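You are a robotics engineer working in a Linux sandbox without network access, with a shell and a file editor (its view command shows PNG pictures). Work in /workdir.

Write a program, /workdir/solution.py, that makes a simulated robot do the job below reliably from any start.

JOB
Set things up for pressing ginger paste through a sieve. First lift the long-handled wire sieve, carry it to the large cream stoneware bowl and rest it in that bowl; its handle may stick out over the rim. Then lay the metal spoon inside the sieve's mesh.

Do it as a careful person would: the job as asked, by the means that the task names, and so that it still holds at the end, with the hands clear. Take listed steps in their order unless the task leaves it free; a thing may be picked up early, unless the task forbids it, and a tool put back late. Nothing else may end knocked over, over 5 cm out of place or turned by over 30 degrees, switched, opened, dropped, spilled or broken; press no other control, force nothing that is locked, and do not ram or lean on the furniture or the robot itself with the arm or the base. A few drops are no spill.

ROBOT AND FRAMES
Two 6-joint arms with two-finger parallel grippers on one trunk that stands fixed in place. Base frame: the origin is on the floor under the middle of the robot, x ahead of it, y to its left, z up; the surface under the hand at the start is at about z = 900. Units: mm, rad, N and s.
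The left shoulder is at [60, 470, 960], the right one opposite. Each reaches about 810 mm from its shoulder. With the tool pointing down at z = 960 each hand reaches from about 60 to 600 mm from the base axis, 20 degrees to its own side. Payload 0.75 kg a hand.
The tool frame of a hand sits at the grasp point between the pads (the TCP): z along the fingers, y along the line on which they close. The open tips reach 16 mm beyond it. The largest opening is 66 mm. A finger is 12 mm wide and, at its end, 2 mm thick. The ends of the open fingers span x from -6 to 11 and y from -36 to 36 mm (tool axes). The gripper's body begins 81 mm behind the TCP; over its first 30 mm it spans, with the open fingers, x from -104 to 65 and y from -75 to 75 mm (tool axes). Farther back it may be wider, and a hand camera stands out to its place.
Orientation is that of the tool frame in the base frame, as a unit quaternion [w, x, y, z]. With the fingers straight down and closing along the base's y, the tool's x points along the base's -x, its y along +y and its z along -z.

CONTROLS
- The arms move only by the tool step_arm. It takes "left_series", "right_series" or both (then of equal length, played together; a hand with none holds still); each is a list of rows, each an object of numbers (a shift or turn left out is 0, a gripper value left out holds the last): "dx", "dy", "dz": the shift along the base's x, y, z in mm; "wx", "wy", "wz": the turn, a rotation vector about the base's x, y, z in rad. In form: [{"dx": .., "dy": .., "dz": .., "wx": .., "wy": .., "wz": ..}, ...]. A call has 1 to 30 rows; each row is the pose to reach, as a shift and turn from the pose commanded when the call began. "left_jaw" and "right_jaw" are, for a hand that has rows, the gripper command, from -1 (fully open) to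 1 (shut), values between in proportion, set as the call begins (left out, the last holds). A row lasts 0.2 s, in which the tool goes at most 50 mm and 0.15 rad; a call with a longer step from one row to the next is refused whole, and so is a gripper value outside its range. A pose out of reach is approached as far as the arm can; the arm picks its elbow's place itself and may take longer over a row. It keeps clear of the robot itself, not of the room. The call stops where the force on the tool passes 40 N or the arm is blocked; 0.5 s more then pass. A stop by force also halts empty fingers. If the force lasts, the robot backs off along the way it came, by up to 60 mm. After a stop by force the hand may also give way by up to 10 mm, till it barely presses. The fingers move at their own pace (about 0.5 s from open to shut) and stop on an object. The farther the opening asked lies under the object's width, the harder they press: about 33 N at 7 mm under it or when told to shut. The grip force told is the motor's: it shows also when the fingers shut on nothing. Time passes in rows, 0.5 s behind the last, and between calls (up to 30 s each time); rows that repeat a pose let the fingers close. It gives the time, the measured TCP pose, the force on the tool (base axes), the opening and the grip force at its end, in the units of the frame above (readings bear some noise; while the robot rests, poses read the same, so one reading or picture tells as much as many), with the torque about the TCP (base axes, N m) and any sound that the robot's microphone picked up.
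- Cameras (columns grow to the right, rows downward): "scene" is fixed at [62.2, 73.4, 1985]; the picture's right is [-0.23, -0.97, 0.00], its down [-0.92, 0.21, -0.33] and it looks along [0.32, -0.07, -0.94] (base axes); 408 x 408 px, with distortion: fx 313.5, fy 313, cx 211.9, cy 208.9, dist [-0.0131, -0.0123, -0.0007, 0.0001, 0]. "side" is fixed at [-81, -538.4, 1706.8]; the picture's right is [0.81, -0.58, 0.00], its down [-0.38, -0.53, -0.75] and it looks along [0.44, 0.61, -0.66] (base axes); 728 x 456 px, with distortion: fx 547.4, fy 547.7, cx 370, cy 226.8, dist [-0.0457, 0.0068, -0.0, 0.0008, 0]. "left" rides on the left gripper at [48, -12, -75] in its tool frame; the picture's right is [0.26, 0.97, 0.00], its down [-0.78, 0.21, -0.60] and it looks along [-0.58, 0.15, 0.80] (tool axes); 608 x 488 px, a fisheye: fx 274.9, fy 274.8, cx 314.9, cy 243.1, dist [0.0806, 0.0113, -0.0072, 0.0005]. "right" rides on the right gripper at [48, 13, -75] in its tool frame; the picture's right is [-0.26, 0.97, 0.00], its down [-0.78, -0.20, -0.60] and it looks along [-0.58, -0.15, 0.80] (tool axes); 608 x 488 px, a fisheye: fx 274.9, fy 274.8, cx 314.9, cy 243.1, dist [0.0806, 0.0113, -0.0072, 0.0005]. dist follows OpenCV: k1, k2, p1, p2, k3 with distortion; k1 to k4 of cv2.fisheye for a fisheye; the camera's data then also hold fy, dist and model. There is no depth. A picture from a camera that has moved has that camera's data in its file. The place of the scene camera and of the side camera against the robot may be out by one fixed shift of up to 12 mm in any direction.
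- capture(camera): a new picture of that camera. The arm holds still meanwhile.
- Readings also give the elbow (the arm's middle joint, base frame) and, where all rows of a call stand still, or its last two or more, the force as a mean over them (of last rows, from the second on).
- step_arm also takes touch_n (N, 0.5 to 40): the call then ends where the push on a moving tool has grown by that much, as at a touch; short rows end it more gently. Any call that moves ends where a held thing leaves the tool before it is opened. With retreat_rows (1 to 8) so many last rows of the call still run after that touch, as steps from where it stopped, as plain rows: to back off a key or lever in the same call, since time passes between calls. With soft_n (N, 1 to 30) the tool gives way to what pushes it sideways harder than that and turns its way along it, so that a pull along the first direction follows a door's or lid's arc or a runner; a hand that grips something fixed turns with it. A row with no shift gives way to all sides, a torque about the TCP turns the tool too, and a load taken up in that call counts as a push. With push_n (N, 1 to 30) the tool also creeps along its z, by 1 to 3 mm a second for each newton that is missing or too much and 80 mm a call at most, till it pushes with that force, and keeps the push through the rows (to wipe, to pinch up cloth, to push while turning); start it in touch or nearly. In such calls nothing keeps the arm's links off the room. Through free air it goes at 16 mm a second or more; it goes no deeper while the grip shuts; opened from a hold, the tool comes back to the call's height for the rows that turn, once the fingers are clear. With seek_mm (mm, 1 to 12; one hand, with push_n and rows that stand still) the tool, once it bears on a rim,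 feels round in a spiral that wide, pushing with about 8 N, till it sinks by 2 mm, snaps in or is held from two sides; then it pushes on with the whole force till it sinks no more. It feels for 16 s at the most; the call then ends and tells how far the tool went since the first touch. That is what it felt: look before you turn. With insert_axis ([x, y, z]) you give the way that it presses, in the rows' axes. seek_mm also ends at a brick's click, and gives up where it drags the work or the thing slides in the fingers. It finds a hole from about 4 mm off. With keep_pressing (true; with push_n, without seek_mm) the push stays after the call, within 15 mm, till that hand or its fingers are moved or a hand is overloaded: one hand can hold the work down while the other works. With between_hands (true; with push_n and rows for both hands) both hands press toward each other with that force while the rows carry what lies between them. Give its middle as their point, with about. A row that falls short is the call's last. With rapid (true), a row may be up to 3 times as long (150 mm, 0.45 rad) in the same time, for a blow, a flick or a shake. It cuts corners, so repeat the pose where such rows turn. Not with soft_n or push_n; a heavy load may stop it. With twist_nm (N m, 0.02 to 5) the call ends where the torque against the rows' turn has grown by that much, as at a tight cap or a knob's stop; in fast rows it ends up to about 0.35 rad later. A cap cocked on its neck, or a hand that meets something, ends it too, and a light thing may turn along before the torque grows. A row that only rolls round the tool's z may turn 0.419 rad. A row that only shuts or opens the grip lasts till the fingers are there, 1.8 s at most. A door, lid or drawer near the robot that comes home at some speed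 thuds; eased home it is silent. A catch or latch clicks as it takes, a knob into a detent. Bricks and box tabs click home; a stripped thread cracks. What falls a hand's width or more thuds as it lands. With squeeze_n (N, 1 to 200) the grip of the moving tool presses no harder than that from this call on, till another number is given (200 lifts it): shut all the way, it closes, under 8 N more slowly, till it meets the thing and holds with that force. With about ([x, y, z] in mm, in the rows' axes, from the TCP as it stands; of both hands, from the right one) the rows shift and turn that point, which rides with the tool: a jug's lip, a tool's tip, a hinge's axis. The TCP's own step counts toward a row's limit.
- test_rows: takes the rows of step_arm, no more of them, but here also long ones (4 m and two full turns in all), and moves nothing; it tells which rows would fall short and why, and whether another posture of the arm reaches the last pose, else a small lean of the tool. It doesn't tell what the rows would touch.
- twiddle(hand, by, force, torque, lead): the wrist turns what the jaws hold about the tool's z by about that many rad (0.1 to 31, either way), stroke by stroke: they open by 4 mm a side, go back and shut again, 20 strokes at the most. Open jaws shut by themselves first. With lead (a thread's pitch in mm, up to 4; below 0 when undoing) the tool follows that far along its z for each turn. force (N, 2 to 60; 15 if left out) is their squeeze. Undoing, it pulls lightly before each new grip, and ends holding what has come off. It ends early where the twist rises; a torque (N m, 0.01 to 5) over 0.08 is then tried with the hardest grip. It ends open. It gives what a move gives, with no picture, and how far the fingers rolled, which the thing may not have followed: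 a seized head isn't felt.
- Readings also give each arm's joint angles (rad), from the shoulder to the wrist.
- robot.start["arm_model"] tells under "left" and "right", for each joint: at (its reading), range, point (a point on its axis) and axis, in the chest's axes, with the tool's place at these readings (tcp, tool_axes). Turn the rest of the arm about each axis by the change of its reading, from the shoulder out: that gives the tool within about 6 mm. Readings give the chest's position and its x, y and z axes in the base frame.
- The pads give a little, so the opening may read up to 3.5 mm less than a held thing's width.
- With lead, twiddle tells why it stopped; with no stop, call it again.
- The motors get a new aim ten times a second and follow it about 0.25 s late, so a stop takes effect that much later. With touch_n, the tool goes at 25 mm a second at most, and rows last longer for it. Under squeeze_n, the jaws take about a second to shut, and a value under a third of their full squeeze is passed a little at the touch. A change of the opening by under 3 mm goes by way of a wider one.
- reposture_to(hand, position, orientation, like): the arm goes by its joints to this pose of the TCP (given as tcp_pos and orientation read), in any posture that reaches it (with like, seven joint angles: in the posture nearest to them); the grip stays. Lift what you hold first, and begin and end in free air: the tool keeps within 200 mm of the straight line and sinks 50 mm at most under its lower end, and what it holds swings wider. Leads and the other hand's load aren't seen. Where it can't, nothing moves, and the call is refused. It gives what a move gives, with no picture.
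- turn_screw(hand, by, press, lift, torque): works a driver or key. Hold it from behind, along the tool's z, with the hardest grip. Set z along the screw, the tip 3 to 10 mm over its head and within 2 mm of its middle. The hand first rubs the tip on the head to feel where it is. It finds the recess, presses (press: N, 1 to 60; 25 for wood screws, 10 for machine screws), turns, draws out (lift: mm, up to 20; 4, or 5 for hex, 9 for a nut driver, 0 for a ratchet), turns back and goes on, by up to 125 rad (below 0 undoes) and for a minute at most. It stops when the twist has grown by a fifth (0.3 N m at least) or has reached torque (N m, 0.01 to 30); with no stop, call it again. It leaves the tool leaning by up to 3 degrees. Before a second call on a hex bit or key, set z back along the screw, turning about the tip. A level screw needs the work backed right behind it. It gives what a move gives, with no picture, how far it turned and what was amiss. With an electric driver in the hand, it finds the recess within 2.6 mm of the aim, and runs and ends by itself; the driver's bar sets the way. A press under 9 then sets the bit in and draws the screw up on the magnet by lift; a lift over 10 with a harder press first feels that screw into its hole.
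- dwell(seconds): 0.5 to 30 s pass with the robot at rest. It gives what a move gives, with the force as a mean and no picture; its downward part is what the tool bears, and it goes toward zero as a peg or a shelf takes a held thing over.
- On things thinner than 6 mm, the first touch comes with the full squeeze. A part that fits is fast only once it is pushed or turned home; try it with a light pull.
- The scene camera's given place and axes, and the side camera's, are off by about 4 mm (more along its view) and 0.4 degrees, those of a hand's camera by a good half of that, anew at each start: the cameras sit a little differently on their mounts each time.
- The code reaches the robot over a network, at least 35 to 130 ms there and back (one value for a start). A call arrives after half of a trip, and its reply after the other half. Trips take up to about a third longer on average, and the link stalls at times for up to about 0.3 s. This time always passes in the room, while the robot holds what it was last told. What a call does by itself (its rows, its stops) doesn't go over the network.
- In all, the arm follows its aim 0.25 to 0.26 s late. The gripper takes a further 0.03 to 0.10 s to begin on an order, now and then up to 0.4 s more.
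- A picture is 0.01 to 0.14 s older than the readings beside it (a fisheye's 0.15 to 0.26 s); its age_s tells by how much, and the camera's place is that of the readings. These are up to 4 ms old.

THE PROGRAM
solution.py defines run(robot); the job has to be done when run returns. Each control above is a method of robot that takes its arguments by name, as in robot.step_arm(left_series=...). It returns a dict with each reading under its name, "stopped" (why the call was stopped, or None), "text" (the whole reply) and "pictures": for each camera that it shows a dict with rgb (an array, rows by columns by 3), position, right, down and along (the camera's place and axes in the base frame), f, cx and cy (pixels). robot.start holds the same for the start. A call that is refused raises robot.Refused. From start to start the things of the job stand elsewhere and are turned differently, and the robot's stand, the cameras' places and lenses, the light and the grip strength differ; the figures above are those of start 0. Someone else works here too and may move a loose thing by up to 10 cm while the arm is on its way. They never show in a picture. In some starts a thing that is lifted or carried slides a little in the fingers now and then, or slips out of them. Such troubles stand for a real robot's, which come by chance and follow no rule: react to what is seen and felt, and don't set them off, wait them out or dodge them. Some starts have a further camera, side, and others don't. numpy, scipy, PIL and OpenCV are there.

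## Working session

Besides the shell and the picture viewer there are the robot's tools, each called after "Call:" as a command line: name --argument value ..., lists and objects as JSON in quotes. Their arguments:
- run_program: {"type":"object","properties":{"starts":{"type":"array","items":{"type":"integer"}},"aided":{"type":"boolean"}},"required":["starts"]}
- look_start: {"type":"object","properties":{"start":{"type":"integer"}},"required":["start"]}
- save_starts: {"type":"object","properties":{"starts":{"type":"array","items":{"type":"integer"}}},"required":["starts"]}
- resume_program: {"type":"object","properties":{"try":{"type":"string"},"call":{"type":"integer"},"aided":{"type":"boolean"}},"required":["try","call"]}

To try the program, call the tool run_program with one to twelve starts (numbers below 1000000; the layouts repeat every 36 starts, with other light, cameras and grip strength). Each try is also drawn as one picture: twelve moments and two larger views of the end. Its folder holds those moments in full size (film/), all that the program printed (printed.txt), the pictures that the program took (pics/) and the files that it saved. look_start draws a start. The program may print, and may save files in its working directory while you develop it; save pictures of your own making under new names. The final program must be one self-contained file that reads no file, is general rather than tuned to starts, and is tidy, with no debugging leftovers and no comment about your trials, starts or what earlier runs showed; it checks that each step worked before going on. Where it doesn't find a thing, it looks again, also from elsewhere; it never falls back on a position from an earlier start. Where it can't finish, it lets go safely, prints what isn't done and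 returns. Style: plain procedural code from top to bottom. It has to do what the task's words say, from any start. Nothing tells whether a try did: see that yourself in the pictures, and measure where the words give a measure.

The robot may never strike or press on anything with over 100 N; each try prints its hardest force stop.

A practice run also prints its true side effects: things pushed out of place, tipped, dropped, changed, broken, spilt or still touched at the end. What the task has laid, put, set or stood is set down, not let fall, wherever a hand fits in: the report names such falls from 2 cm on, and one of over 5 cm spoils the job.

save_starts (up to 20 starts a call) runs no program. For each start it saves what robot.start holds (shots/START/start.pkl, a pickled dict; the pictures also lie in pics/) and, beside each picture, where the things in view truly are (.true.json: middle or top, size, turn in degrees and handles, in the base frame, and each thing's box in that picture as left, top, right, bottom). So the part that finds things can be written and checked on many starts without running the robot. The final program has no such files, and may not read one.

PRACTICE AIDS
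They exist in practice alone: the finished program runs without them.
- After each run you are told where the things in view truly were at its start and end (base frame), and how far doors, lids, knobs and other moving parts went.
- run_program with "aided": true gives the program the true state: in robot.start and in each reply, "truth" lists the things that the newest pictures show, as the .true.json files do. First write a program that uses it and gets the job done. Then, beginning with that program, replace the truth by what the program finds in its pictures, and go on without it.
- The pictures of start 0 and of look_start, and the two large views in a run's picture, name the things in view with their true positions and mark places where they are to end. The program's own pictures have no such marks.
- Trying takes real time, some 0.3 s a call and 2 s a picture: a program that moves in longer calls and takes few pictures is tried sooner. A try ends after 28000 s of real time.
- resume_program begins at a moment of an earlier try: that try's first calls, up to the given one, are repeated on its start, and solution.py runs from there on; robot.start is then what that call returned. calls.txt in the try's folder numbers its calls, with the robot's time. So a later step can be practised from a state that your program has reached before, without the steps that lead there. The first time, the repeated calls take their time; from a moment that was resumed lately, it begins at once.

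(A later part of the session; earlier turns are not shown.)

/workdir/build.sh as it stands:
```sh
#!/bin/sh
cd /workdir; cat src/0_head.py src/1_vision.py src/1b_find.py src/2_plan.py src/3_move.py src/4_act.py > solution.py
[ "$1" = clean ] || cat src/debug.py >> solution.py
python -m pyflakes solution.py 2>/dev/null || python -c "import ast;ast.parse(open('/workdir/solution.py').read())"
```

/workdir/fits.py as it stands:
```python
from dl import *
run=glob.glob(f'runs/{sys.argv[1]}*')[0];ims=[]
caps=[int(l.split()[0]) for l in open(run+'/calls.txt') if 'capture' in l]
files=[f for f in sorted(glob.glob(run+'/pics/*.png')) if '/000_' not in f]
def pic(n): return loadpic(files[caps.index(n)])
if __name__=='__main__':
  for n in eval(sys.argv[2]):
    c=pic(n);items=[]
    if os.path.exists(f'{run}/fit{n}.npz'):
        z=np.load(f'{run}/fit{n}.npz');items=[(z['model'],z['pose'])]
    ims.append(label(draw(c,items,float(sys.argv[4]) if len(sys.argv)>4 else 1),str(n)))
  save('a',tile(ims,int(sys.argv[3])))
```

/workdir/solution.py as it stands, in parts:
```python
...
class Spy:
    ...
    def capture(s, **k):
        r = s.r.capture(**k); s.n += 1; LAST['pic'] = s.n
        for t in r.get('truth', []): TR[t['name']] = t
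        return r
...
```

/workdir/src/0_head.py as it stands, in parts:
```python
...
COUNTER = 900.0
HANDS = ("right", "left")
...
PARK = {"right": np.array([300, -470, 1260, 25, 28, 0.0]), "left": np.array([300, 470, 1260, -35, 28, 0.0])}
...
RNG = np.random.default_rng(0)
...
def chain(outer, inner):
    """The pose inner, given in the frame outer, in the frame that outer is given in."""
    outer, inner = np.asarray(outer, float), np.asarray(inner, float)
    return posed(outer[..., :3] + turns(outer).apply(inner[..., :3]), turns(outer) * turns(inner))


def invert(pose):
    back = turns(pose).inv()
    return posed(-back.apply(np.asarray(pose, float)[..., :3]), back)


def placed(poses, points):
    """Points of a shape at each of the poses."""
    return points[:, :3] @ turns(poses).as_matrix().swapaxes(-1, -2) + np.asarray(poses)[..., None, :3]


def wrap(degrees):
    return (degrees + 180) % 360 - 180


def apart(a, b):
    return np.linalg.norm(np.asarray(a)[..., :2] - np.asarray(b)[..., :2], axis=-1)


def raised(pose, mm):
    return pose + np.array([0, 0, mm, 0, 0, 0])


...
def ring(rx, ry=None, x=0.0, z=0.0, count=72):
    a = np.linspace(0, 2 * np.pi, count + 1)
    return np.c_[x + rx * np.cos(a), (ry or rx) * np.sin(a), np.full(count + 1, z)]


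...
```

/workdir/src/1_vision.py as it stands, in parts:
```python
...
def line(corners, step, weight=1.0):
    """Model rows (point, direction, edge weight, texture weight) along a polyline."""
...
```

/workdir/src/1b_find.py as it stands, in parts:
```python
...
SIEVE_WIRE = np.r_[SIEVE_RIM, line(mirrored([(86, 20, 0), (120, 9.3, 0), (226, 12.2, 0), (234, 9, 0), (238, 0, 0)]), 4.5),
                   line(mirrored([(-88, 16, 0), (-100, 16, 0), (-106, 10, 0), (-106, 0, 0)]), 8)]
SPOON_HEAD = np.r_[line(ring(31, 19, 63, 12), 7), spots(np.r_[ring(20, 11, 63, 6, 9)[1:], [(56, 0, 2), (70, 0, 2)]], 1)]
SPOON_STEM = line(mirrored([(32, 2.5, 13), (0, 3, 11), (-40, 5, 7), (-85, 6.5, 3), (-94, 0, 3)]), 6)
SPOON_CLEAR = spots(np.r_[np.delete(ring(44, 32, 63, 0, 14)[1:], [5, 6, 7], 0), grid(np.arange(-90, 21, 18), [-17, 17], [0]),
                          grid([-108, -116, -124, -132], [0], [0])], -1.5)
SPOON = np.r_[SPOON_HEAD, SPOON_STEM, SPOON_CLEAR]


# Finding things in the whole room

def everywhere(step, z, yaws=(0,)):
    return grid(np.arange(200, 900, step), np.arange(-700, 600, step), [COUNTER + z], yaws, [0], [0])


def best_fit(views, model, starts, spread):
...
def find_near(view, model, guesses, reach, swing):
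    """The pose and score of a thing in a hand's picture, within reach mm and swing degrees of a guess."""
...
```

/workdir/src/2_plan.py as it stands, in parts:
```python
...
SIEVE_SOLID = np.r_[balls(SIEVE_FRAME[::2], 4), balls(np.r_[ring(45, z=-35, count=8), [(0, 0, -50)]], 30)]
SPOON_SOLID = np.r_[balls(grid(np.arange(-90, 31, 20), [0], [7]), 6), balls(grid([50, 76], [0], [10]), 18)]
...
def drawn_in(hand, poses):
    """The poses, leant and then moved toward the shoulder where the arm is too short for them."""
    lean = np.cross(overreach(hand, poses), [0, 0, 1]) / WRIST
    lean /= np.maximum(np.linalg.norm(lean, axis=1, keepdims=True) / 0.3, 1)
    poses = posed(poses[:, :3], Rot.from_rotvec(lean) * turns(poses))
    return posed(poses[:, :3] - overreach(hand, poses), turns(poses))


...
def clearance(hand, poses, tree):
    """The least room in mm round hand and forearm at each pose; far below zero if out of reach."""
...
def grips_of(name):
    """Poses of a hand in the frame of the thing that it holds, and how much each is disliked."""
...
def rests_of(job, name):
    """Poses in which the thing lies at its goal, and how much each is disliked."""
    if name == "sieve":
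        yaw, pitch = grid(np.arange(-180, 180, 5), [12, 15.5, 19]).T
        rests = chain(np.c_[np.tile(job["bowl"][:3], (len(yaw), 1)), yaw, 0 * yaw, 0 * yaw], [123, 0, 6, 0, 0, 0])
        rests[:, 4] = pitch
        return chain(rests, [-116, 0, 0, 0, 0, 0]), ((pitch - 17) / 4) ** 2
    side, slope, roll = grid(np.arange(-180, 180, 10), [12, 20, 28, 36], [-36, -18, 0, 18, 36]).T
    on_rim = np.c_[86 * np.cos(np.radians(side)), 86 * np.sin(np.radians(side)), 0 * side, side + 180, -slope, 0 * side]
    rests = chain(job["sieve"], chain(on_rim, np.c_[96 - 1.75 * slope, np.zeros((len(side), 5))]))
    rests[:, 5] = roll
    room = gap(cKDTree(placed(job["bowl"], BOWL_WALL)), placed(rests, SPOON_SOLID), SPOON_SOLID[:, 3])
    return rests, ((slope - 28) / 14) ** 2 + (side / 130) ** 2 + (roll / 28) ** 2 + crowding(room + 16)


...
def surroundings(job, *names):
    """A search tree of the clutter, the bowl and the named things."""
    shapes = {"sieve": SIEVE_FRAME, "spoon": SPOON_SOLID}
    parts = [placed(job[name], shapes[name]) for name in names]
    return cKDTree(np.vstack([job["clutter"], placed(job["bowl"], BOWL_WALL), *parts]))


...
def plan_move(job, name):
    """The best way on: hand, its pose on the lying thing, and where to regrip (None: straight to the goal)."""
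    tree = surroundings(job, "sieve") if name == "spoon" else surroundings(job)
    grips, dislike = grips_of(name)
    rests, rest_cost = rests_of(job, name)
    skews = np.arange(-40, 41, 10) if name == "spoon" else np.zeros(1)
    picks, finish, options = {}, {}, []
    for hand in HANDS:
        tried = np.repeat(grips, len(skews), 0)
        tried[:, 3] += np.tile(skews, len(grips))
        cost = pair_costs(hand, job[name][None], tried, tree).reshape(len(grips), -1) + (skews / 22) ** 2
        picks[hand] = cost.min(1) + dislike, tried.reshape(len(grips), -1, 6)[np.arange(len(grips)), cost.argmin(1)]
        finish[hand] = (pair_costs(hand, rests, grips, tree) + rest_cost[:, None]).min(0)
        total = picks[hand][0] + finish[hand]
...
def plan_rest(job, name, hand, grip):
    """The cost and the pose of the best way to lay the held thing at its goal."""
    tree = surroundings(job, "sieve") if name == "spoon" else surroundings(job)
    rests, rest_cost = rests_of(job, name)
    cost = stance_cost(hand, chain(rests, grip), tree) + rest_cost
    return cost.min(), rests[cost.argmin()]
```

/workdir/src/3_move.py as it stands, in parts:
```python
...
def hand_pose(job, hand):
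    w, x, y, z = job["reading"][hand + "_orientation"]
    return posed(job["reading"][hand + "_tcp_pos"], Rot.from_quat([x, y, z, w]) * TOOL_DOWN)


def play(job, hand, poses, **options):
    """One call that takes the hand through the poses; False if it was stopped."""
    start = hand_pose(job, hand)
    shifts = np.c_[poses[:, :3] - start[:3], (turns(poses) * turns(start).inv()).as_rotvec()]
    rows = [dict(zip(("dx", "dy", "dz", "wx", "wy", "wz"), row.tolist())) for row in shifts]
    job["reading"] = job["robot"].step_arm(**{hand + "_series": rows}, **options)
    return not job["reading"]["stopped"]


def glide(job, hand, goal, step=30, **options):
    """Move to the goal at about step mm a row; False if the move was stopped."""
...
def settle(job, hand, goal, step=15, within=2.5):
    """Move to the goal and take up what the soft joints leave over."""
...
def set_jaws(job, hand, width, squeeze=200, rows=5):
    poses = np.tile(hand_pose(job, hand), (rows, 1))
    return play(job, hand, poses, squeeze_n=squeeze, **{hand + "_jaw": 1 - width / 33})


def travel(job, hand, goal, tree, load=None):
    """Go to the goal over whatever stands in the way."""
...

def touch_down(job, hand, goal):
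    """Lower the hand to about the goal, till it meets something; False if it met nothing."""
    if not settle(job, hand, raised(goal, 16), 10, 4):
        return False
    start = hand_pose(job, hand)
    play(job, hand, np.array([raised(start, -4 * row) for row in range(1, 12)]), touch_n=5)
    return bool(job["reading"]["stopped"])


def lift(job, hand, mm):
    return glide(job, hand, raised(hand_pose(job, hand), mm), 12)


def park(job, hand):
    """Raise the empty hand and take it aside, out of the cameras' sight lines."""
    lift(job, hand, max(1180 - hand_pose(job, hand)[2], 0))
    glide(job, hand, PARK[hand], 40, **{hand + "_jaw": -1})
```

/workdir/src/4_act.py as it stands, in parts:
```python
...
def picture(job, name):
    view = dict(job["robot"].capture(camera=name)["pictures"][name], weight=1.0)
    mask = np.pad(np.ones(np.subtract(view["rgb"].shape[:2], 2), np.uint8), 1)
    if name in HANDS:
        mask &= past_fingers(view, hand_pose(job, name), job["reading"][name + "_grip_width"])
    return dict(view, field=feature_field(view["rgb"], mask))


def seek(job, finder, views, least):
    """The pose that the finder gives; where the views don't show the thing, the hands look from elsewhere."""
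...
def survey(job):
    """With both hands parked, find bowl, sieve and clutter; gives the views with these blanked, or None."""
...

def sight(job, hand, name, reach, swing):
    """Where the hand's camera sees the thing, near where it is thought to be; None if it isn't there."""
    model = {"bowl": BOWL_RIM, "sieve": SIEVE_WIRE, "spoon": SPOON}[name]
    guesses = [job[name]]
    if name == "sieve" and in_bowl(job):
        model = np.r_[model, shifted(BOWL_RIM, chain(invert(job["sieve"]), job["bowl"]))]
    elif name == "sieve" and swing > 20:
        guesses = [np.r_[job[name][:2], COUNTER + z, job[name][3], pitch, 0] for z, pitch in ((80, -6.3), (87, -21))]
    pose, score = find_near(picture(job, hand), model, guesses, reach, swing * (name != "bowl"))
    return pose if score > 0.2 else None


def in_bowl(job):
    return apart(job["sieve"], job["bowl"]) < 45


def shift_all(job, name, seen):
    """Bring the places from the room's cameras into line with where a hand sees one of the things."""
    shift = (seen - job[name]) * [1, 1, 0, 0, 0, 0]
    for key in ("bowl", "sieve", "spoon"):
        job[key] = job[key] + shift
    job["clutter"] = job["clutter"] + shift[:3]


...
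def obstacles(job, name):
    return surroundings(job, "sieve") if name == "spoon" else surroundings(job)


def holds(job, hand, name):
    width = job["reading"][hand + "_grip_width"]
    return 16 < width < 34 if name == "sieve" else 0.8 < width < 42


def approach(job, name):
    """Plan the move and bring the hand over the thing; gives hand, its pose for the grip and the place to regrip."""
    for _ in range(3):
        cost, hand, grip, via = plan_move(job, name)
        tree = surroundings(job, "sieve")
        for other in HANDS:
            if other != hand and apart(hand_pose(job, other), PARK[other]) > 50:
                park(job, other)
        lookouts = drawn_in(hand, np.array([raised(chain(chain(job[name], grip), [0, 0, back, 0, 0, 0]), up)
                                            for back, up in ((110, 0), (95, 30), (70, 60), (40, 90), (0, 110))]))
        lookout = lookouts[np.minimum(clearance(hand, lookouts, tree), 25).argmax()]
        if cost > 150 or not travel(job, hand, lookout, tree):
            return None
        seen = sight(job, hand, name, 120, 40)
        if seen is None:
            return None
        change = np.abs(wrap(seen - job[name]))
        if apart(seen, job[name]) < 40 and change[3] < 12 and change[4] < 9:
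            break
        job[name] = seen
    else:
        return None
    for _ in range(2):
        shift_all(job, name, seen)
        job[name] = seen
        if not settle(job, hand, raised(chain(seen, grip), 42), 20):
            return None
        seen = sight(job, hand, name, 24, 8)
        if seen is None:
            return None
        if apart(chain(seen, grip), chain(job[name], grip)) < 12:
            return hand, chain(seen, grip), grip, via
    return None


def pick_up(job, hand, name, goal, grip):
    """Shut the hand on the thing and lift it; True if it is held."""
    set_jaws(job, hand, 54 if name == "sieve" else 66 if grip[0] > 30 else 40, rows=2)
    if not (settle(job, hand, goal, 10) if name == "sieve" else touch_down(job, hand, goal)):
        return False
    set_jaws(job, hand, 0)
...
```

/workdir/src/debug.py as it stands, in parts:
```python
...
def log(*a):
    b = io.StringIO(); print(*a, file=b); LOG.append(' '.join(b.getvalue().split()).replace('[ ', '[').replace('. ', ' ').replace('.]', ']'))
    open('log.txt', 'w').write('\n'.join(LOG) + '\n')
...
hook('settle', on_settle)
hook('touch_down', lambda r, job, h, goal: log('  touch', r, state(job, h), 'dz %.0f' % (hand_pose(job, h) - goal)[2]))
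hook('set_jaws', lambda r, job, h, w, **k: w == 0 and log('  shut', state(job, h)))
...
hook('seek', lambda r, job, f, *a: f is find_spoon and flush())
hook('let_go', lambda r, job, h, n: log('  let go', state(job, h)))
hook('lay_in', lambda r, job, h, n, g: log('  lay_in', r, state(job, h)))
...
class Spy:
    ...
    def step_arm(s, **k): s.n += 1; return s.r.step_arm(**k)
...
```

View /workdir/v/a.png

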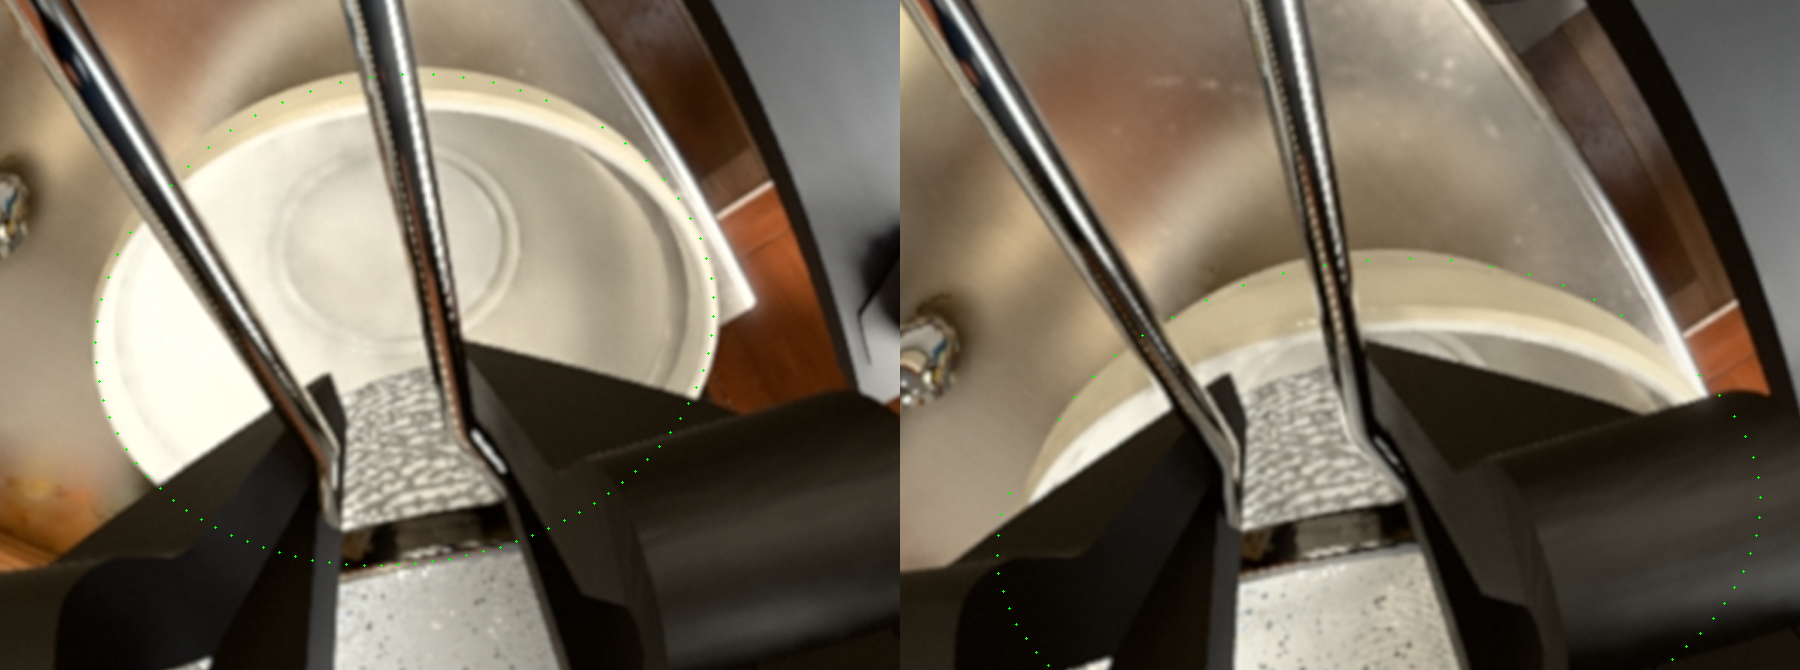

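```bash
cd /workdir; python - <<'E'
import re
def sub(f,a,b):
    s=open(f).read(); assert s.count(a)==1,(f,a,s.count(a)); open(f,'w').write(s.replace(a,b))
sub('src/1b_find.py','''SPOON = np.r_[SPOON_HEAD, SPOON_STEM, SPOON_CLEAR]
''','''SPOON = np.r_[SPOON_HEAD, SPOON_STEM, SPOON_CLEAR]


def bowl_outline(eye):
    """Model of the bowl seen from nearby: all round, the rim or the collar's lower edge, whichever stands out."""
    edges = np.array([line(ring(r, z=z), r / 13) for r, z in ((128, -2), (126, -26))])
    sight_lines = (edges[..., :2] - eye[:2]) / (eye[2] - edges[..., 2:3])
    return edges[(sight_lines * edges[0, :, :2]).sum(-1).argmax(0), np.arange(edges.shape[1])]
''')
sub('src/3_move.py','''    job["reading"] = job["robot"].step_arm(**{hand + "_series": rows}, **options)
''','''    try:
        job["reading"] = job["robot"].step_arm(**{hand + "_series": rows}, **options)
    except job["robot"].Refused:
        return False
''')
s=open('src/3_move.py').read()
a=s.index('def touch_down');b=s.index('def lift')
s=s[:a]+'''def touch_down(job, hand, goal, height=16):
    """Lower the hand from that height over the goal till it meets something; False if it met nothing."""
    if not (settle(job, hand, raised(goal, height + 10), 12, 4) and glide(job, hand, raised(goal, height), 5)):
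        return False
    for _ in range(4):
        top = hand_pose(job, hand)[2] - goal[2]
        steps = np.array([raised(goal, mm) for mm in np.arange(top - 4, min(top, 0) - 34, -4)])
        if play(job, hand, drawn_in(hand, steps)[:30], touch_n=5):
            return False
        left = hand_pose(job, hand)[2] - goal[2]
        if left < 8 or top - left < 4:
            break
    return True


'''+s[b:]
open('src/3_move.py','w').write(s)
sub('src/2_plan.py','[123, 0, 6, 0, 0, 0])','[123, 0, 14, 0, 0, 0])')
sub('src/2_plan.py','[12, 15.5, 19]).T','[15, 18, 21]).T')
sub('src/2_plan.py','((pitch - 17) / 4) ** 2','((pitch - 19.5) / 4) ** 2')
sub('src/2_plan.py','''    grips, dislike = grips_of(name)
''','''    grips, dislike = grips_of(name)
    dislike = dislike + job["setbacks"] * RNG.random(len(grips))
''')
s=open('src/4_act.py').read()
a=s.index('def sight');b=s.index('def in_bowl')
s=s[:a]+'''def sight(job, hand, name, reach, swing):
    """Where the hand's camera sees the thing, near where it is thought to be; None if it isn't there."""
    view, guesses = picture(job, hand), [job[name]]
    model = SPOON if name == "spoon" else SIEVE_WIRE
    if name == "bowl":
        model, swing = bowl_outline(placed(invert(job["bowl"]), view["position"][None])[0]), 0
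    elif name == "sieve" and swing > 20 and not in_bowl(job):
        guesses = [np.r_[job[name][:2], COUNTER + z, job[name][3], pitch, 0] for z, pitch in ((80, -6.3), (87, -21))]
    pose, score = find_near(view, model, guesses, reach, swing)
    return pose if score > 0.18 else None


'''+s[b:]
a=s.index('def approach')
s=s[:a]+'''def approach(job, name):
    """Plan the move and bring the hand over the thing; gives the hand and its grip, or None."""
    for _ in range(3):
        cost, hand, grip, job["via"] = plan_move(job, name)
        tree = surroundings(job, "sieve")
        for other in HANDS:
            if other != hand:
                park(job, other)
        lookouts = drawn_in(hand, np.array([raised(chain(chain(job[name], grip), [0, 0, back, 0, 0, 0]), up)
                                            for back, up in ((110, 0), (95, 30), (70, 60), (40, 90), (0, 110))]))
        lookout = lookouts[np.minimum(clearance(hand, lookouts, tree), 25).argmax()]
        if cost > 150 or not travel(job, hand, lookout, tree):
            return None
        seen = sight(job, hand, name, 120, 40)
        if seen is None:
            job["mirages"].append(job[name])
            return None
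        change = np.abs(wrap(seen - job[name]))
        if apart(seen, job[name]) < 40 and change[3] < 12 and change[4] < 9:
            break
        job[name] = seen
    else:
        return None
    for _ in range(2):
        shift_all(job, name, seen)
        above = chain(seen, grip)
        if not settle(job, hand, raised(above, 42), 20):
            return None
        seen = sight(job, hand, name, 24, 8)
        if seen is None:
            return None
        if apart(chain(seen, grip), above) < 12:
            shift_all(job, name, seen)
            return hand, grip
    return None


def pick_up(job, hand, name, grip):
    """Shut the hand on the thing and lift it; True if it is held."""
    goal = chain(job[name], grip)
    set_jaws(job, hand, 54 if name == "sieve" else 66 if grip[0] > 30 else 40, rows=2)
    if not (settle(job, hand, goal, 10) if name == "sieve" else touch_down(job, hand, goal)):
        return False
    set_jaws(job, hand, 0)
    return holds(job, hand, name) and lift(job, hand, 55) and holds(job, hand, name)


def load_of(name, grip):
    solid = SIEVE_SOLID if name == "sieve" else SPOON_SOLID
    return np.c_[placed(invert(grip), solid), solid[:, 3]]


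def let_go(job, hand):
    set_jaws(job, hand, min(job["reading"][hand + "_grip_width"] + 22, 66))
    lift(job, hand, 70)


def set_aside(job, hand, name, grip, place):
    """Set the held thing down on the counter."""
    goal = chain(place, grip)
    for _ in range(2):
        if holds(job, hand, name) and not travel(job, hand, raised(goal, 45), obstacles(job, name), load_of(name, grip)):
            lift(job, hand, 40)
        else:
            break
    if holds(job, hand, name):
        touch_down(job, hand, goal)
    let_go(job, hand)


def lay_in(job, hand, name, grip):
    """Carry the held thing over its goal and lower it in; False if it didn't get there."""
    target = "bowl" if name == "sieve" else "sieve"
    for _ in range(3):
        cost, rest = plan_rest(job, name, hand, grip)
        goal = chain(rest, grip)
        if cost > 150 or not travel(job, hand, raised(goal, 110), obstacles(job, name), load_of(name, grip)):
            return False
        seen = sight(job, hand, target, 120, 12)
        if seen is None or not holds(job, hand, name):
            return False
        inside, moved = chain(invert(job[target]), goal), apart(seen, job[target]) > 25
        shift_all(job, target, seen)
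        if not moved:
            break
    if name == "sieve":
        return touch_down(job, hand, chain(seen, inside), 30) and holds(job, hand, name)
    if not settle(job, hand, raised(chain(seen, inside), 45), 15):
        return False
    seen = sight(job, hand, target, 24, 8)
    if seen is None or not holds(job, hand, name):
        return False
    goal = chain(seen, inside)
    job["laid"] = chain(goal, invert(grip))
    return settle(job, hand, goal, 8)


def move(job, name):
    """One go at the thing: to its goal, or to where it can be gripped better; True if it was let go at its goal."""
    found = approach(job, name)
    if found is None:
        job["setbacks"] += 1
        return None
    hand, grip = found
    home = job[name]
    held = pick_up(job, hand, name, grip)
    grip = np.r_[grip[:3], 180 * round(grip[3] / 180), grip[4:]]
    if held and job["via"] is not None:
        set_aside(job, hand, name, grip, job["via"])
    elif held and lay_in(job, hand, name, grip):
        let_go(job, hand)
        if name == "spoon":
            picture(job, hand)
        return hand
    else:
        job["setbacks"] += 1
        set_aside(job, hand, name, grip, home)
    return None


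def run(robot):
    job = {"robot": robot, "reading": robot.start, "setbacks": 0, "mirages": [], "via": None}
    for _ in range(5):
        for hand in HANDS:
            park(job, hand)
        views = survey(job)
        if views is None:
            break
        if in_bowl(job) and job.get("done"):
            print("done")
            return
        job["spoon"] = seek(job, find_spoon, views, 0.2)
        if job["spoon"] is None:
            break
        job.setdefault("ground", np.array([job["bowl"], job["spoon"], chain(job["sieve"], [-60, 0, 0, 0, 0, 0]),
                                           chain(job["sieve"], [150, 0, 0, 0, 0, 0])])[:, :2])
        if in_bowl(job):
            job["done"] = move(job, "spoon")
        else:
            move(job, "sieve")
    print("not done")
'''
open('src/4_act.py','w').write(s)
sub('src/4_act.py','''    for key in ("bowl", "sieve", "spoon"):
        job[key] = job[key] + shift
    job["clutter"] = job["clutter"] + shift[:3]
''','''    for key in ("bowl", "sieve", "spoon", "via"):
        if job[key] is not None:
            job[key] = job[key] + shift
    job["clutter"], job[name] = job["clutter"] + shift[:3], seen
''')
sub('src/3_move.py','''    lift(job, hand, max(1180 - hand_pose(job, hand)[2], 0))
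    glide(job, hand, PARK[hand], 40, **{hand + "_jaw": -1})
''','''    if np.linalg.norm(hand_pose(job, hand)[:3] - PARK[hand][:3]) > 40:
        lift(job, hand, max(1180 - hand_pose(job, hand)[2], 0))
        glide(job, hand, PARK[hand], 40, **{hand + "_jaw": -1})
''')
sub('src/debug.py',"lambda r, job, h, goal: log('  touch'","lambda r, job, h, goal, *a: log('  touch'")
sub('src/debug.py',"lambda r, job, h, n: log('  let go'","lambda r, job, h: log('  let go'")
E
./build.sh
```

```text
(no output)
```

Call:
run_program --starts '[5,1]' --aided true

```text
start 5: the program ran to its end; ended at 340 s after 167 calls; force stops 0; side effects: sieve was let fall 2 cm into its place; picture: runs/014_start5/film.png
truly, at the start (base frame, mm): sieve middle [350.0, -230.0, 946.0], turned -90.0 degrees; stoneware mixing bowl middle [400.0, 70.0, 962.0], turned -90.0 degrees; spoon middle [582.0, -112.0, 909.0], turned 180.0 degrees; yellow citrus reamer middle [524.0, -337.0, 1030.0], turned -90.0 degrees; juicer cup middle [516.0, -337.0, 961.0], turned -90.0 degrees; batter tub lid middle [423.0, -535.0, 1105.0], turned -90.0 degrees; gold jar lid middle [644.0, -253.0, 1022.0], turned -70.0 degrees; hand soap pump middle [675.0, -186.0, 1091.0], slid to -0.0 (shut 0.0, open 12.0); batter tub middle [423.0, -535.0, 1003.0], turned -90.0 degrees
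truly, at the end (base frame, mm): sieve middle [354.0, 4.0, 989.0], turned -125.0 degrees; stoneware mixing bowl middle [400.0, 70.0, 962.0], turned -90.0 degrees; spoon middle [580.0, -118.0, 909.0], turned -180.0 degrees; hand soap bottle middle [683.0, -190.0, 986.0], turned -65.0 degrees; ginger paste jar middle [644.0, -253.0, 962.0], turned -70.0 degrees; hand soap pump middle [675.0, -186.0, 1091.0], slid to -0.0 (shut 0.0, open 12.0); gold jar lid middle [644.0, -253.0, 1022.0], turned -70.0 degrees; left lid clip middle [791.0, -169.0, 1100.0], turned to 0.0 degrees (shut 0.0, open 110.0); brown sugar bag middle [794.0, -259.0, 992.0], turned -83.0 degrees; front lid clip middle [738.0, -266.0, 1100.0], turned to 0.0 degrees (shut 0.0, open 110.0); tall food box middle [802.0, -258.0, 1007.0], turned -83.0 degrees; juicer cup middle [516.0, -337.0, 961.0], turned -90.0 degrees; yellow citrus reamer middle [524.0, -337.0, 1030.0], turned -90.0 degrees; steel milk jug middle [619.0, -386.0, 947.0], turned -150.0 degrees; food box lid middle [802.0, -258.0, 1116.0], turned -83.0 degrees; blue cleaning cloth middle [795.0, -264.0, 1121.0], its own corners [[826.0, -182.0, 1129.0], [830.0, -186.0, 1128.0], [747.0, -196.0, 1122.0], [750.0, -193.0, 1123.0]], 18% lying open
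truly, parts that move: hand soap pump slides from 0 (shut) to 12 (open) mm: -0 at the start, -0 to -0 on the way, -0 at the end; front lid clip turns from 0 (shut) to 110 (open) degrees: 0 at the start, 0 to 0 on the way, 0 at the end; right lid clip turns from 0 (shut) to 110 (open) degrees: 0 at the start, 0 to 0 on the way, 0 at the end; left lid clip turns from 0 (shut) to 110 (open) degrees: 0 at the start, 0 to 0 on the way, 0 at the end; back lid clip turns from 0 (shut) to 110 (open) degrees: 0 at the start, 0 to 0 on the way, 0 at the end
not done

start 1: the program ran to its end; ended at 259 s after 123 calls; force stops 0; side effects: sieve was let fall 3 cm into its place; picture: runs/014_start1/film.png
truly, at the start (base frame, mm): sieve middle [350.0, -230.0, 946.0], turned -90.0 degrees; stoneware mixing bowl middle [400.0, 70.0, 962.0], turned -90.0 degrees; spoon middle [579.0, -81.0, 909.0], turned -94.0 degrees; yellow citrus reamer middle [524.0, -337.0, 1030.0], turned -90.0 degrees; batter tub lid middle [423.0, -535.0, 1105.0], turned -90.0 degrees; juicer cup middle [516.0, -336.0, 961.0], turned -90.0 degrees; batter tub middle [423.0, -535.0, 1003.0], turned -90.0 degrees; gold jar lid middle [644.0, -253.0, 1022.0], turned -70.0 degrees; hand soap pump middle [675.0, -186.0, 1091.0], slid to -0.0 (shut 0.0, open 12.0)
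truly, at the end (base frame, mm): sieve middle [355.0, -8.0, 990.0], turned -120.0 degrees; stoneware mixing bowl middle [400.0, 70.0, 962.0], turned -90.0 degrees; spoon middle [586.0, -60.0, 909.0], turned -111.0 degrees; hand soap bottle middle [683.0, -190.0, 986.0], turned -65.0 degrees; loaf tin middle [660.0, 150.0, 935.0], turned -6.0 degrees; ginger paste jar middle [644.0, -253.0, 962.0], turned -70.0 degrees; hand soap pump middle [675.0, -186.0, 1091.0], slid to -0.0 (shut 0.0, open 12.0); gold jar lid middle [644.0, -253.0, 1022.0], turned -70.0 degrees; brown sugar bag middle [794.0, -259.0, 992.0], turned -83.0 degrees; spice jar middle [908.0, -31.0, 958.0], turned -70.0 degrees; spice jar middle [908.0, -83.0, 958.0], turned -50.0 degrees; spice jar middle [908.0, 21.0, 958.0], turned -90.0 degrees; tall food box middle [802.0, -258.0, 1007.0], turned -83.0 degrees; lid middle [908.0, -31.0, 1002.0], turned -70.0 degrees; wooden caddy middle [908.0, 15.0, 962.0], turned -90.0 degrees; lid middle [908.0, -83.0, 1002.0], turned -50.0 degrees
truly, parts that move: hand soap pump slides from 0 (shut) to 12 (open) mm: -0 at the start, -0 to -0 on the way, -0 at the end; front lid clip turns from 0 (shut) to 110 (open) degrees: 0 at the start, 0 to 0 on the way, 0 at the end; right lid clip turns from 0 (shut) to 110 (open) degrees: 0 at the start, 0 to 0 on the way, 0 at the end
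not done
```

```bash
cd /workdir; for s in 5 1; do echo == $s; grep -v "^SURVEY bowl" runs/014_start$s/log.txt | cut -c1-200; done
```

```text
== 5
SURVEY spoon 0.44 [-3 2 7 -0]
PLAN sieve cost 0.6 right [116 0 0 180 25 0] via None
sight sieve 0.42 [342 -164 975 -90 -8 -3] err [-8 4 -5 -0 -2 -3] pic 12
sight sieve 0.30 [358 -209 975 -89 -9 -3] err [-3 6 -5 2 -3 -3] pic 15
sight sieve 0.33 [359 -205 979 -90 -8 -3] err [-3 10 -0 1 -2 -3] pic 18
shut t38 r [358 -319 962 88 33 3] w21.9 F[-2 -2 4]
pick_up True t40 r [358 -320 1003 87 33 6] w21.9 F[0 -0 -11]
rest cost 0.2 [401 27 1003 -125 18 0] hand [338 -64 1039 55 7 0]
short [1 1 -5 -0 4 -0] of [338 -64 1149 55 7 0]
sight bowl 0.25 [400 59 1016 -0 0 0] err [-0 -11 -9 -0 0 0] pic 29
short [-2 0 6 0 1 -0] of [329 -41 1069 55 7 -0]
touch True t56 r [329 -42 1055 55 7 -0] w21.9 F[-10 -16 -12] dz 26
lay_in True t56 r [329 -42 1055 55 7 -0] w21.9 F[-10 -16 -12]
let go t62 r [331 -39 1130 55 10 -0] w43.8 F[-8 -14 -11]
SURVEY spoon 0.43 [-1 1 5 -0]
PLAN spoon cost 4.1 right [-30 0 16 180 36 0] via None
sight spoon 0.49 [598 -121 884 -181 1 -1] err [16 -9 -16 -1 0 -1] pic 48
sight spoon 0.31 [607 -118 885 -181 2 -0] err [25 -6 -15 -1 2 -0] pic 50
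touch True t104 r [638 -118 916 -1 35 1] w39.9 F[0 -1 1] dz 15
shut t106 r [639 -118 920 -1 35 1] w10.2 F[-13 -10 -2]
pick_up True t108 r [639 -118 949 -2 37 2] w10.2 F[-4 -2 -10]
rest cost 4.2 [427 91 963 -108 -13 -18] hand [440 113 984 56 47 26]
route room -5 top 1174
short [-3 -4 -3 2 10 -3] of [440 113 1094 56 47 26]
sight sieve 0.43 [362 237 1003 -114 20 10] err [-33 176 6 11 4 10] pic 63
rest cost 485165222.1 [420 218 991 -175 -39 -36] hand [436 210 1020 -41 61 73]
lay_in False t119 r [437 110 1091 58 57 24] w10.2 F[-3 -4 -0]
route room -28 top 1171
touch True t134 r [638 -120 917 -1 35 0] w10.2 F[-21 -17 -5] dz 17
let go t138 r [639 -118 966 -2 37 2] w32.4 F[13 10 -3]
SURVEY spoon 0.42 [0 2 5 -0]
PLAN spoon cost 4.6 right [-30 0 16 180 36 0] via None
sight spoon 0.48 [598 -123 883 -181 0 -2] err [17 -8 -17 -1 0 -2] pic 84
sight spoon 0.29 [607 -120 885 -181 2 -1] err [26 -5 -15 -1 2 -1] pic 86
touch True t180 r [638 -122 917 -2 34 1] w39.9 F[-20 -16 -4] dz 17
shut t182 r [638 -121 925 -1 34 1] w0.0 F[-24 -19 -2]
pick_up False t182 r [638 -121 925 -1 34 1] w0.0 F[-24 -19 -2]
let go t186 r [639 -121 966 -4 37 4] w21.9 F[-4 -3 -9]
SURVEY spoon 0.43 [1 2 5 -0]
PLAN spoon cost 4.6 right [-30 0 16 180 36 0] via None
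sight spoon 0.47 [597 -123 890 -181 4 -1] err [16 -8 -10 -1 3 -1] pic 104
sight spoon 0.33 [604 -120 889 -181 4 -1] err [23 -5 -11 -1 4 -1] pic 107
touch True t232 r [634 -122 917 -3 33 2] w39.9 F[-15 -12 -4] dz 15
shut t234 r [634 -122 917 -3 33 2] w10.2 F[3 2 2]
pick_up True t236 r [635 -121 950 -3 34 4] w10.2 F[14 12 -3]
rest cost 4.1 [419 94 963 -107 -13 -18] hand [431 117 984 57 47 26]
route room -2 top 1174
sight sieve 0.72 [578 192 975 -138 26 -6] err [-176 132 -22 -12 10 -6] pic 122
rest cost 485436592.4 [533 234 963 -69 -37 36] hand [518 245 992 155 60 -70]
lay_in False t247 r [429 114 1092 60 56 24] w10.2 F[5 2 4]
route room -6 top 1172
touch True t263 r [635 -121 922 -2 33 2] w10.2 F[-24 -18 -6] dz 20
let go t268 r [636 -119 966 -4 35 4] w32.1 F[2 1 -6]
SURVEY spoon 0.44 [-1 -4 4 -0]
PLAN spoon cost 2.7 right [-30 0 16 180 32 0] via None
sight spoon 0.48 [595 -123 883 -181 1 -1] err [15 -7 -17 -1 0 -1] pic 144
sight spoon 0.32 [601 -120 887 -181 1 -1] err [21 -4 -13 -1 1 -1] pic 146
touch True t308 r [631 -120 916 -2 32 2] w39.9 F[10 9 7] dz 14
shut t309 r [632 -121 915 -2 32 2] w9.9 F[21 15 6]
pick_up True t311 r [632 -121 948 -3 33 4] w9.9 F[-4 -2 -9]
rest cost 2.2 [423 97 963 -108 -13 0] hand [431 121 985 72 45 0]
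sight sieve 0.68 [417 283 971 -112 26 8] err [23 -138 -26 13 10 8] pic 157
rest cost 485251367.5 [472 255 961 -179 -38 -36] hand [488 246 990 -37 59 65]
lay_in False t320 r [430 121 1093 76 55 -5] w9.9 F[4 5 8]
route room -27 top 1173
touch True t336 r [632 -123 922 -2 32 2] w9.9 F[-24 -19 -6] dz 20
let go t340 r [632 -122 969 -3 34 4] w32.1 F[10 7 -4]
END sieve [395 61 997 -126 16 0] spoon [415 87 1061 -107 -25 24] bowl [400 70]
== 1
SURVEY spoon 0.61 [-1 3 2 -0]
PLAN sieve cost 0.6 right [116 0 0 180 25 0] via None
sight sieve 0.41 [351 -162 976 -90 -8 -3] err [1 6 -4 0 -2 -3] pic 12
sight sieve 0.34 [352 -161 978 -91 -7 -2] err [2 7 -2 -1 -1 -2] pic 16
shut t37 r [351 -276 962 88 32 3] w22.2 F[-2 -2 4]
pick_up True t39 r [348 -277 1002 87 31 5] w22.2 F[-0 -0 -10]
rest cost 0.3 [397 64 1003 -120 18 0] hand [342 -31 1039 60 7 -0]
short [0 -0 6 0 14 -1] of [342 -31 1149 60 7 -0]
sight bowl 0.43 [397 67 1017 0 -4 -5] err [-3 -3 -8 0 -4 -5] pic 27
touch True t58 r [337 -37 1066 60 2 0] w24.1 F[12 18 10] dz 21
lay_in True t58 r [337 -37 1066 60 2 0] w24.1 F[12 18 10]
let go t64 r [338 -33 1128 60 14 -0] w46.2 F[12 19 12]
SURVEY spoon 0.62 [-1 3 2 -0]
PLAN spoon cost 3.5 right [-30 0 16 170 40 0] via None
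sight spoon 0.51 [582 -73 892 -93 -1 0] err [3 8 -8 1 -1 0] pic 45
sight spoon 0.34 [584 -66 888 -92 -1 1] err [5 15 -12 2 -1 1] pic 48
touch True t105 r [585 -35 920 79 41 -1] w40.0 F[-25 -14 -3] dz 16
shut t107 r [586 -35 920 78 41 -1] w10.0 F[20 12 5]
pick_up True t108 r [585 -36 953 79 42 -2] w10.0 F[-6 -4 -9]
rest cost 2.2 [419 81 968 -147 -6 0] hand [442 96 988 33 46 0]
STOP t110 r [586 -36 1086 92 50 -20] w0.0 F[15 9 8] goal [577 -41 1118 94 52 -23] stopped in row 7 (right hand): the held thing left the tool; the comma
lay_in False t110 r [586 -36 1086 92 50 -20] w0.0 F[15 9 8]
let go t117 r [590 -34 1137 104 54 -36] w22.1 F[32 18 12]
SURVEY spoon 0.74 [2 4 5 -0]
PLAN spoon cost 4.5 right [-30 0 16 160 40 0] via None
sight spoon 0.50 [594 -56 889 -97 -2 0] err [7 10 -11 3 -2 0] pic 70
sight spoon 0.31 [597 -61 884 -96 -5 1] err [10 5 -16 4 -5 1] pic 72
touch True t159 r [599 -33 923 64 45 0] w40.0 F[-22 -13 -3] dz 21
shut t161 r [600 -33 925 65 46 -0] w0.0 F[-1 0 0]
pick_up False t161 r [600 -33 925 65 46 -0] w0.0 F[-1 0 0]
let go t165 r [602 -32 989 64 46 -0] w22.1 F[-19 -12 -7]
SURVEY spoon 0.78 [-1 6 1 -0]
PLAN spoon cost 3.7 right [-30 0 16 170 40 0] via None
sight spoon 0.43 [587 -56 889 -103 -1 1] err [6 11 -11 1 -2 -3] pic 92
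sight spoon 0.27 [590 -53 884 -102 -3 3] err [9 14 -16 2 -3 -1] pic 95
short [0 -0 -8 -0 -0 0] of [595 -24 928 71 43 -4]
touch True t210 r [597 -24 918 71 44 -4] w39.9 F[24 15 5] dz 16
shut t212 r [597 -23 918 72 45 -5] w10.0 F[24 16 3]
pick_up False t214 r [597 -24 966 72 44 -5] w0.0 F[-17 -10 -6]
let go t218 r [600 -23 1020 75 48 -10] w22.1 F[2 1 -7]
SURVEY spoon 0.65 [3 6 6 -0]
PLAN spoon cost 5.2 right [-30 0 16 160 40 0] via None
sight spoon 0.50 [595 -52 889 -108 -2 -1] err [9 8 -11 3 -2 -1] pic 116
sight spoon 0.32 [605 -64 867 -111 4 0] err [19 -4 -33 0 4 0] pic 119
sight spoon 0.39 [630 -55 853 -112 7 6] err [44 5 -47 -1 7 6] pic 123
END sieve [390 53 996 -120 17 0] spoon [586 -60 900 -111 0 0] bowl [400 70]
```

```bash
cd /workdir; sed -n 28,40p runs/014_start5/calls.txt | cut -c1-260; python fits.py 014_start5 "[48,50,63,122,157,29]" 3 1
```

```text
28 47.7 s step_arm
29 47.8 s capture
30 50.3 s step_arm
31 51.2 s step_arm
32 52.2 s step_arm
33 53.8 s step_arm
34 55.0 s step_arm
35 56.2 s step_arm
36 59.4 s step_arm
37 61.6 s step_arm
38 66.6 s step_arm
39 70.4 s step_arm
40 70.5 s capture
```

View /workdir/v/a.png

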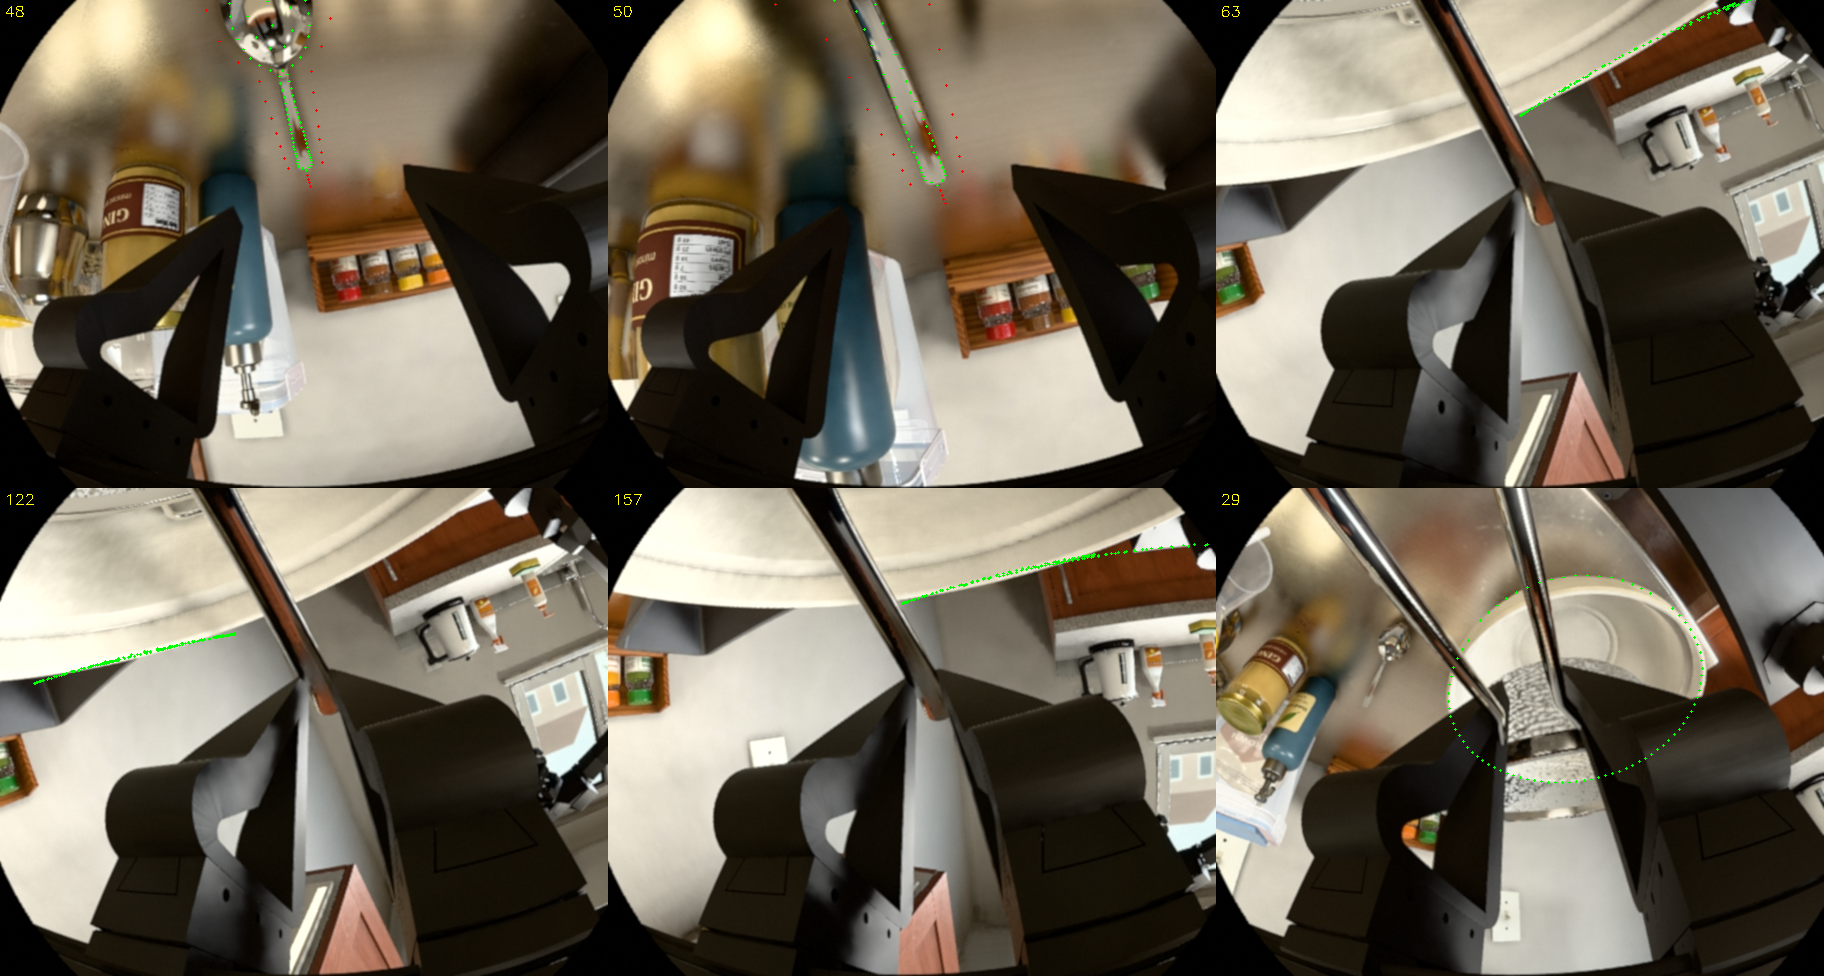

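```bash
cd /workdir
cat src/0_head.py src/1_vision.py src/1b_find.py src/2_plan.py src/3_move.py > solution.py; cat >> solution.py <<'E'
np.set_printoptions(suppress=True,precision=1)
def run(robot):
    job={'robot':robot,'reading':robot.start};h='right'
    print(hand_pose(job,h))
    for k in range(4):
        try:
            job['reading']=robot.step_arm(right_series=[{}]*6,push_n=2,insert_axis=[0,0,-1])
        except robot.Refused as e:
            print('refused',e);break
        r=job['reading'];print(r['t'],hand_pose(job,h),r['right_force'],r['stopped'],r['right_grip_width'])
        if k==0: print(r['text'][:600])
    robot.capture(camera='right')
    set_jaws(job,h,44);lift(job,h,70)
E
```

```text
(no output)
```

Call:
resume_program --try "014_start5" --call 32 --aided true

```text
start 5: the program ran to its end; ended at 64 s after 7 calls; force stops 0; side effects: none; picture: runs/015_start5/film.png
truly, at the start (base frame, mm): sieve middle [350.0, -230.0, 946.0], turned -90.0 degrees; stoneware mixing bowl middle [400.0, 70.0, 962.0], turned -90.0 degrees; spoon middle [582.0, -112.0, 909.0], turned 180.0 degrees; yellow citrus reamer middle [524.0, -337.0, 1030.0], turned -90.0 degrees; juicer cup middle [516.0, -337.0, 961.0], turned -90.0 degrees; batter tub lid middle [423.0, -535.0, 1105.0], turned -90.0 degrees; gold jar lid middle [644.0, -253.0, 1022.0], turned -70.0 degrees; hand soap pump middle [675.0, -186.0, 1091.0], slid to -0.0 (shut 0.0, open 12.0); batter tub middle [423.0, -535.0, 1003.0], turned -90.0 degrees
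truly, at the end (base frame, mm): sieve middle [350.0, -1.0, 990.0], turned -125.0 degrees; stoneware mixing bowl middle [400.0, 70.0, 962.0], turned -90.0 degrees; spoon middle [582.0, -112.0, 909.0], turned 180.0 degrees; yellow citrus reamer middle [524.0, -337.0, 1030.0], turned -90.0 degrees; hand soap pump middle [675.0, -186.0, 1091.0], slid to -0.0 (shut 0.0, open 12.0); juicer cup middle [516.0, -337.0, 961.0], turned -90.0 degrees; gold jar lid middle [644.0, -253.0, 1022.0], turned -70.0 degrees; hand soap bottle middle [683.0, -190.0, 986.0], turned -65.0 degrees; ginger paste jar middle [644.0, -253.0, 962.0], turned -70.0 degrees; loaf tin middle [660.0, 150.0, 935.0], turned -6.0 degrees
truly, parts that move: hand soap pump slides from 0 (shut) to 12 (open) mm: -0 at the start, -0 to -0 on the way, -0 at the end; front lid clip turns from 0 (shut) to 110 (open) degrees: 0 at the start, 0 to 0 on the way, 0 at the end
[ 326.9  -41.1 1075.2   55.3    8.    -0.5]
54.0 [ 327.7  -39.8 1066.1   55.3    8.    -0.5] [5.0, 8.7, 7.9] None 21.9
t: 54.0
left_tcp_pos: [302.6, 471.3, 1260.4]
left_orientation: [0.23, 0.29, 0.926, -0.076]
left_force: [0.3, 0.2, 0.0]
left_mean force: [1.22, 0.07, 0.76]
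left_ft_torque: [0.02, 0.02, 0.05]
left_grip_width: 66.0
left_grasp_force: 0.0
left_joint angles: [-0.325, -0.412, 0.0, 1.347, 0.41, 1.88, -0.738]
left_elbow: [-2.0, 449.0, 1259.1]
right_tcp_pos: [327.7, -39.8, 1066.1]
right_orientation: [0.064, -0.463, 0.884, 0.029]
right_force: [5.0, 8.7, 7.9]
right_mean force: [-0.18, 0.36, 1.97]
right_ft_torque: [-0.5, 0.21, -0.07]
right_grip_width: 21.9
right_grasp_force: 33.2
right_joint angles: [1.019
55.8 [ 327.9  -40.  1049.7   55.4    7.2   -0.4] [7.8, 14.7, 7.8] None 21.9
57.6 [ 328.   -39.8 1041.1   55.4    7.3   -0.4] [11.8, 18.8, 12.2] None 21.9
59.4 [ 328.   -39.9 1041.    55.4    7.5   -0.3] [10.9, 19.5, 13.6] None 21.9
```

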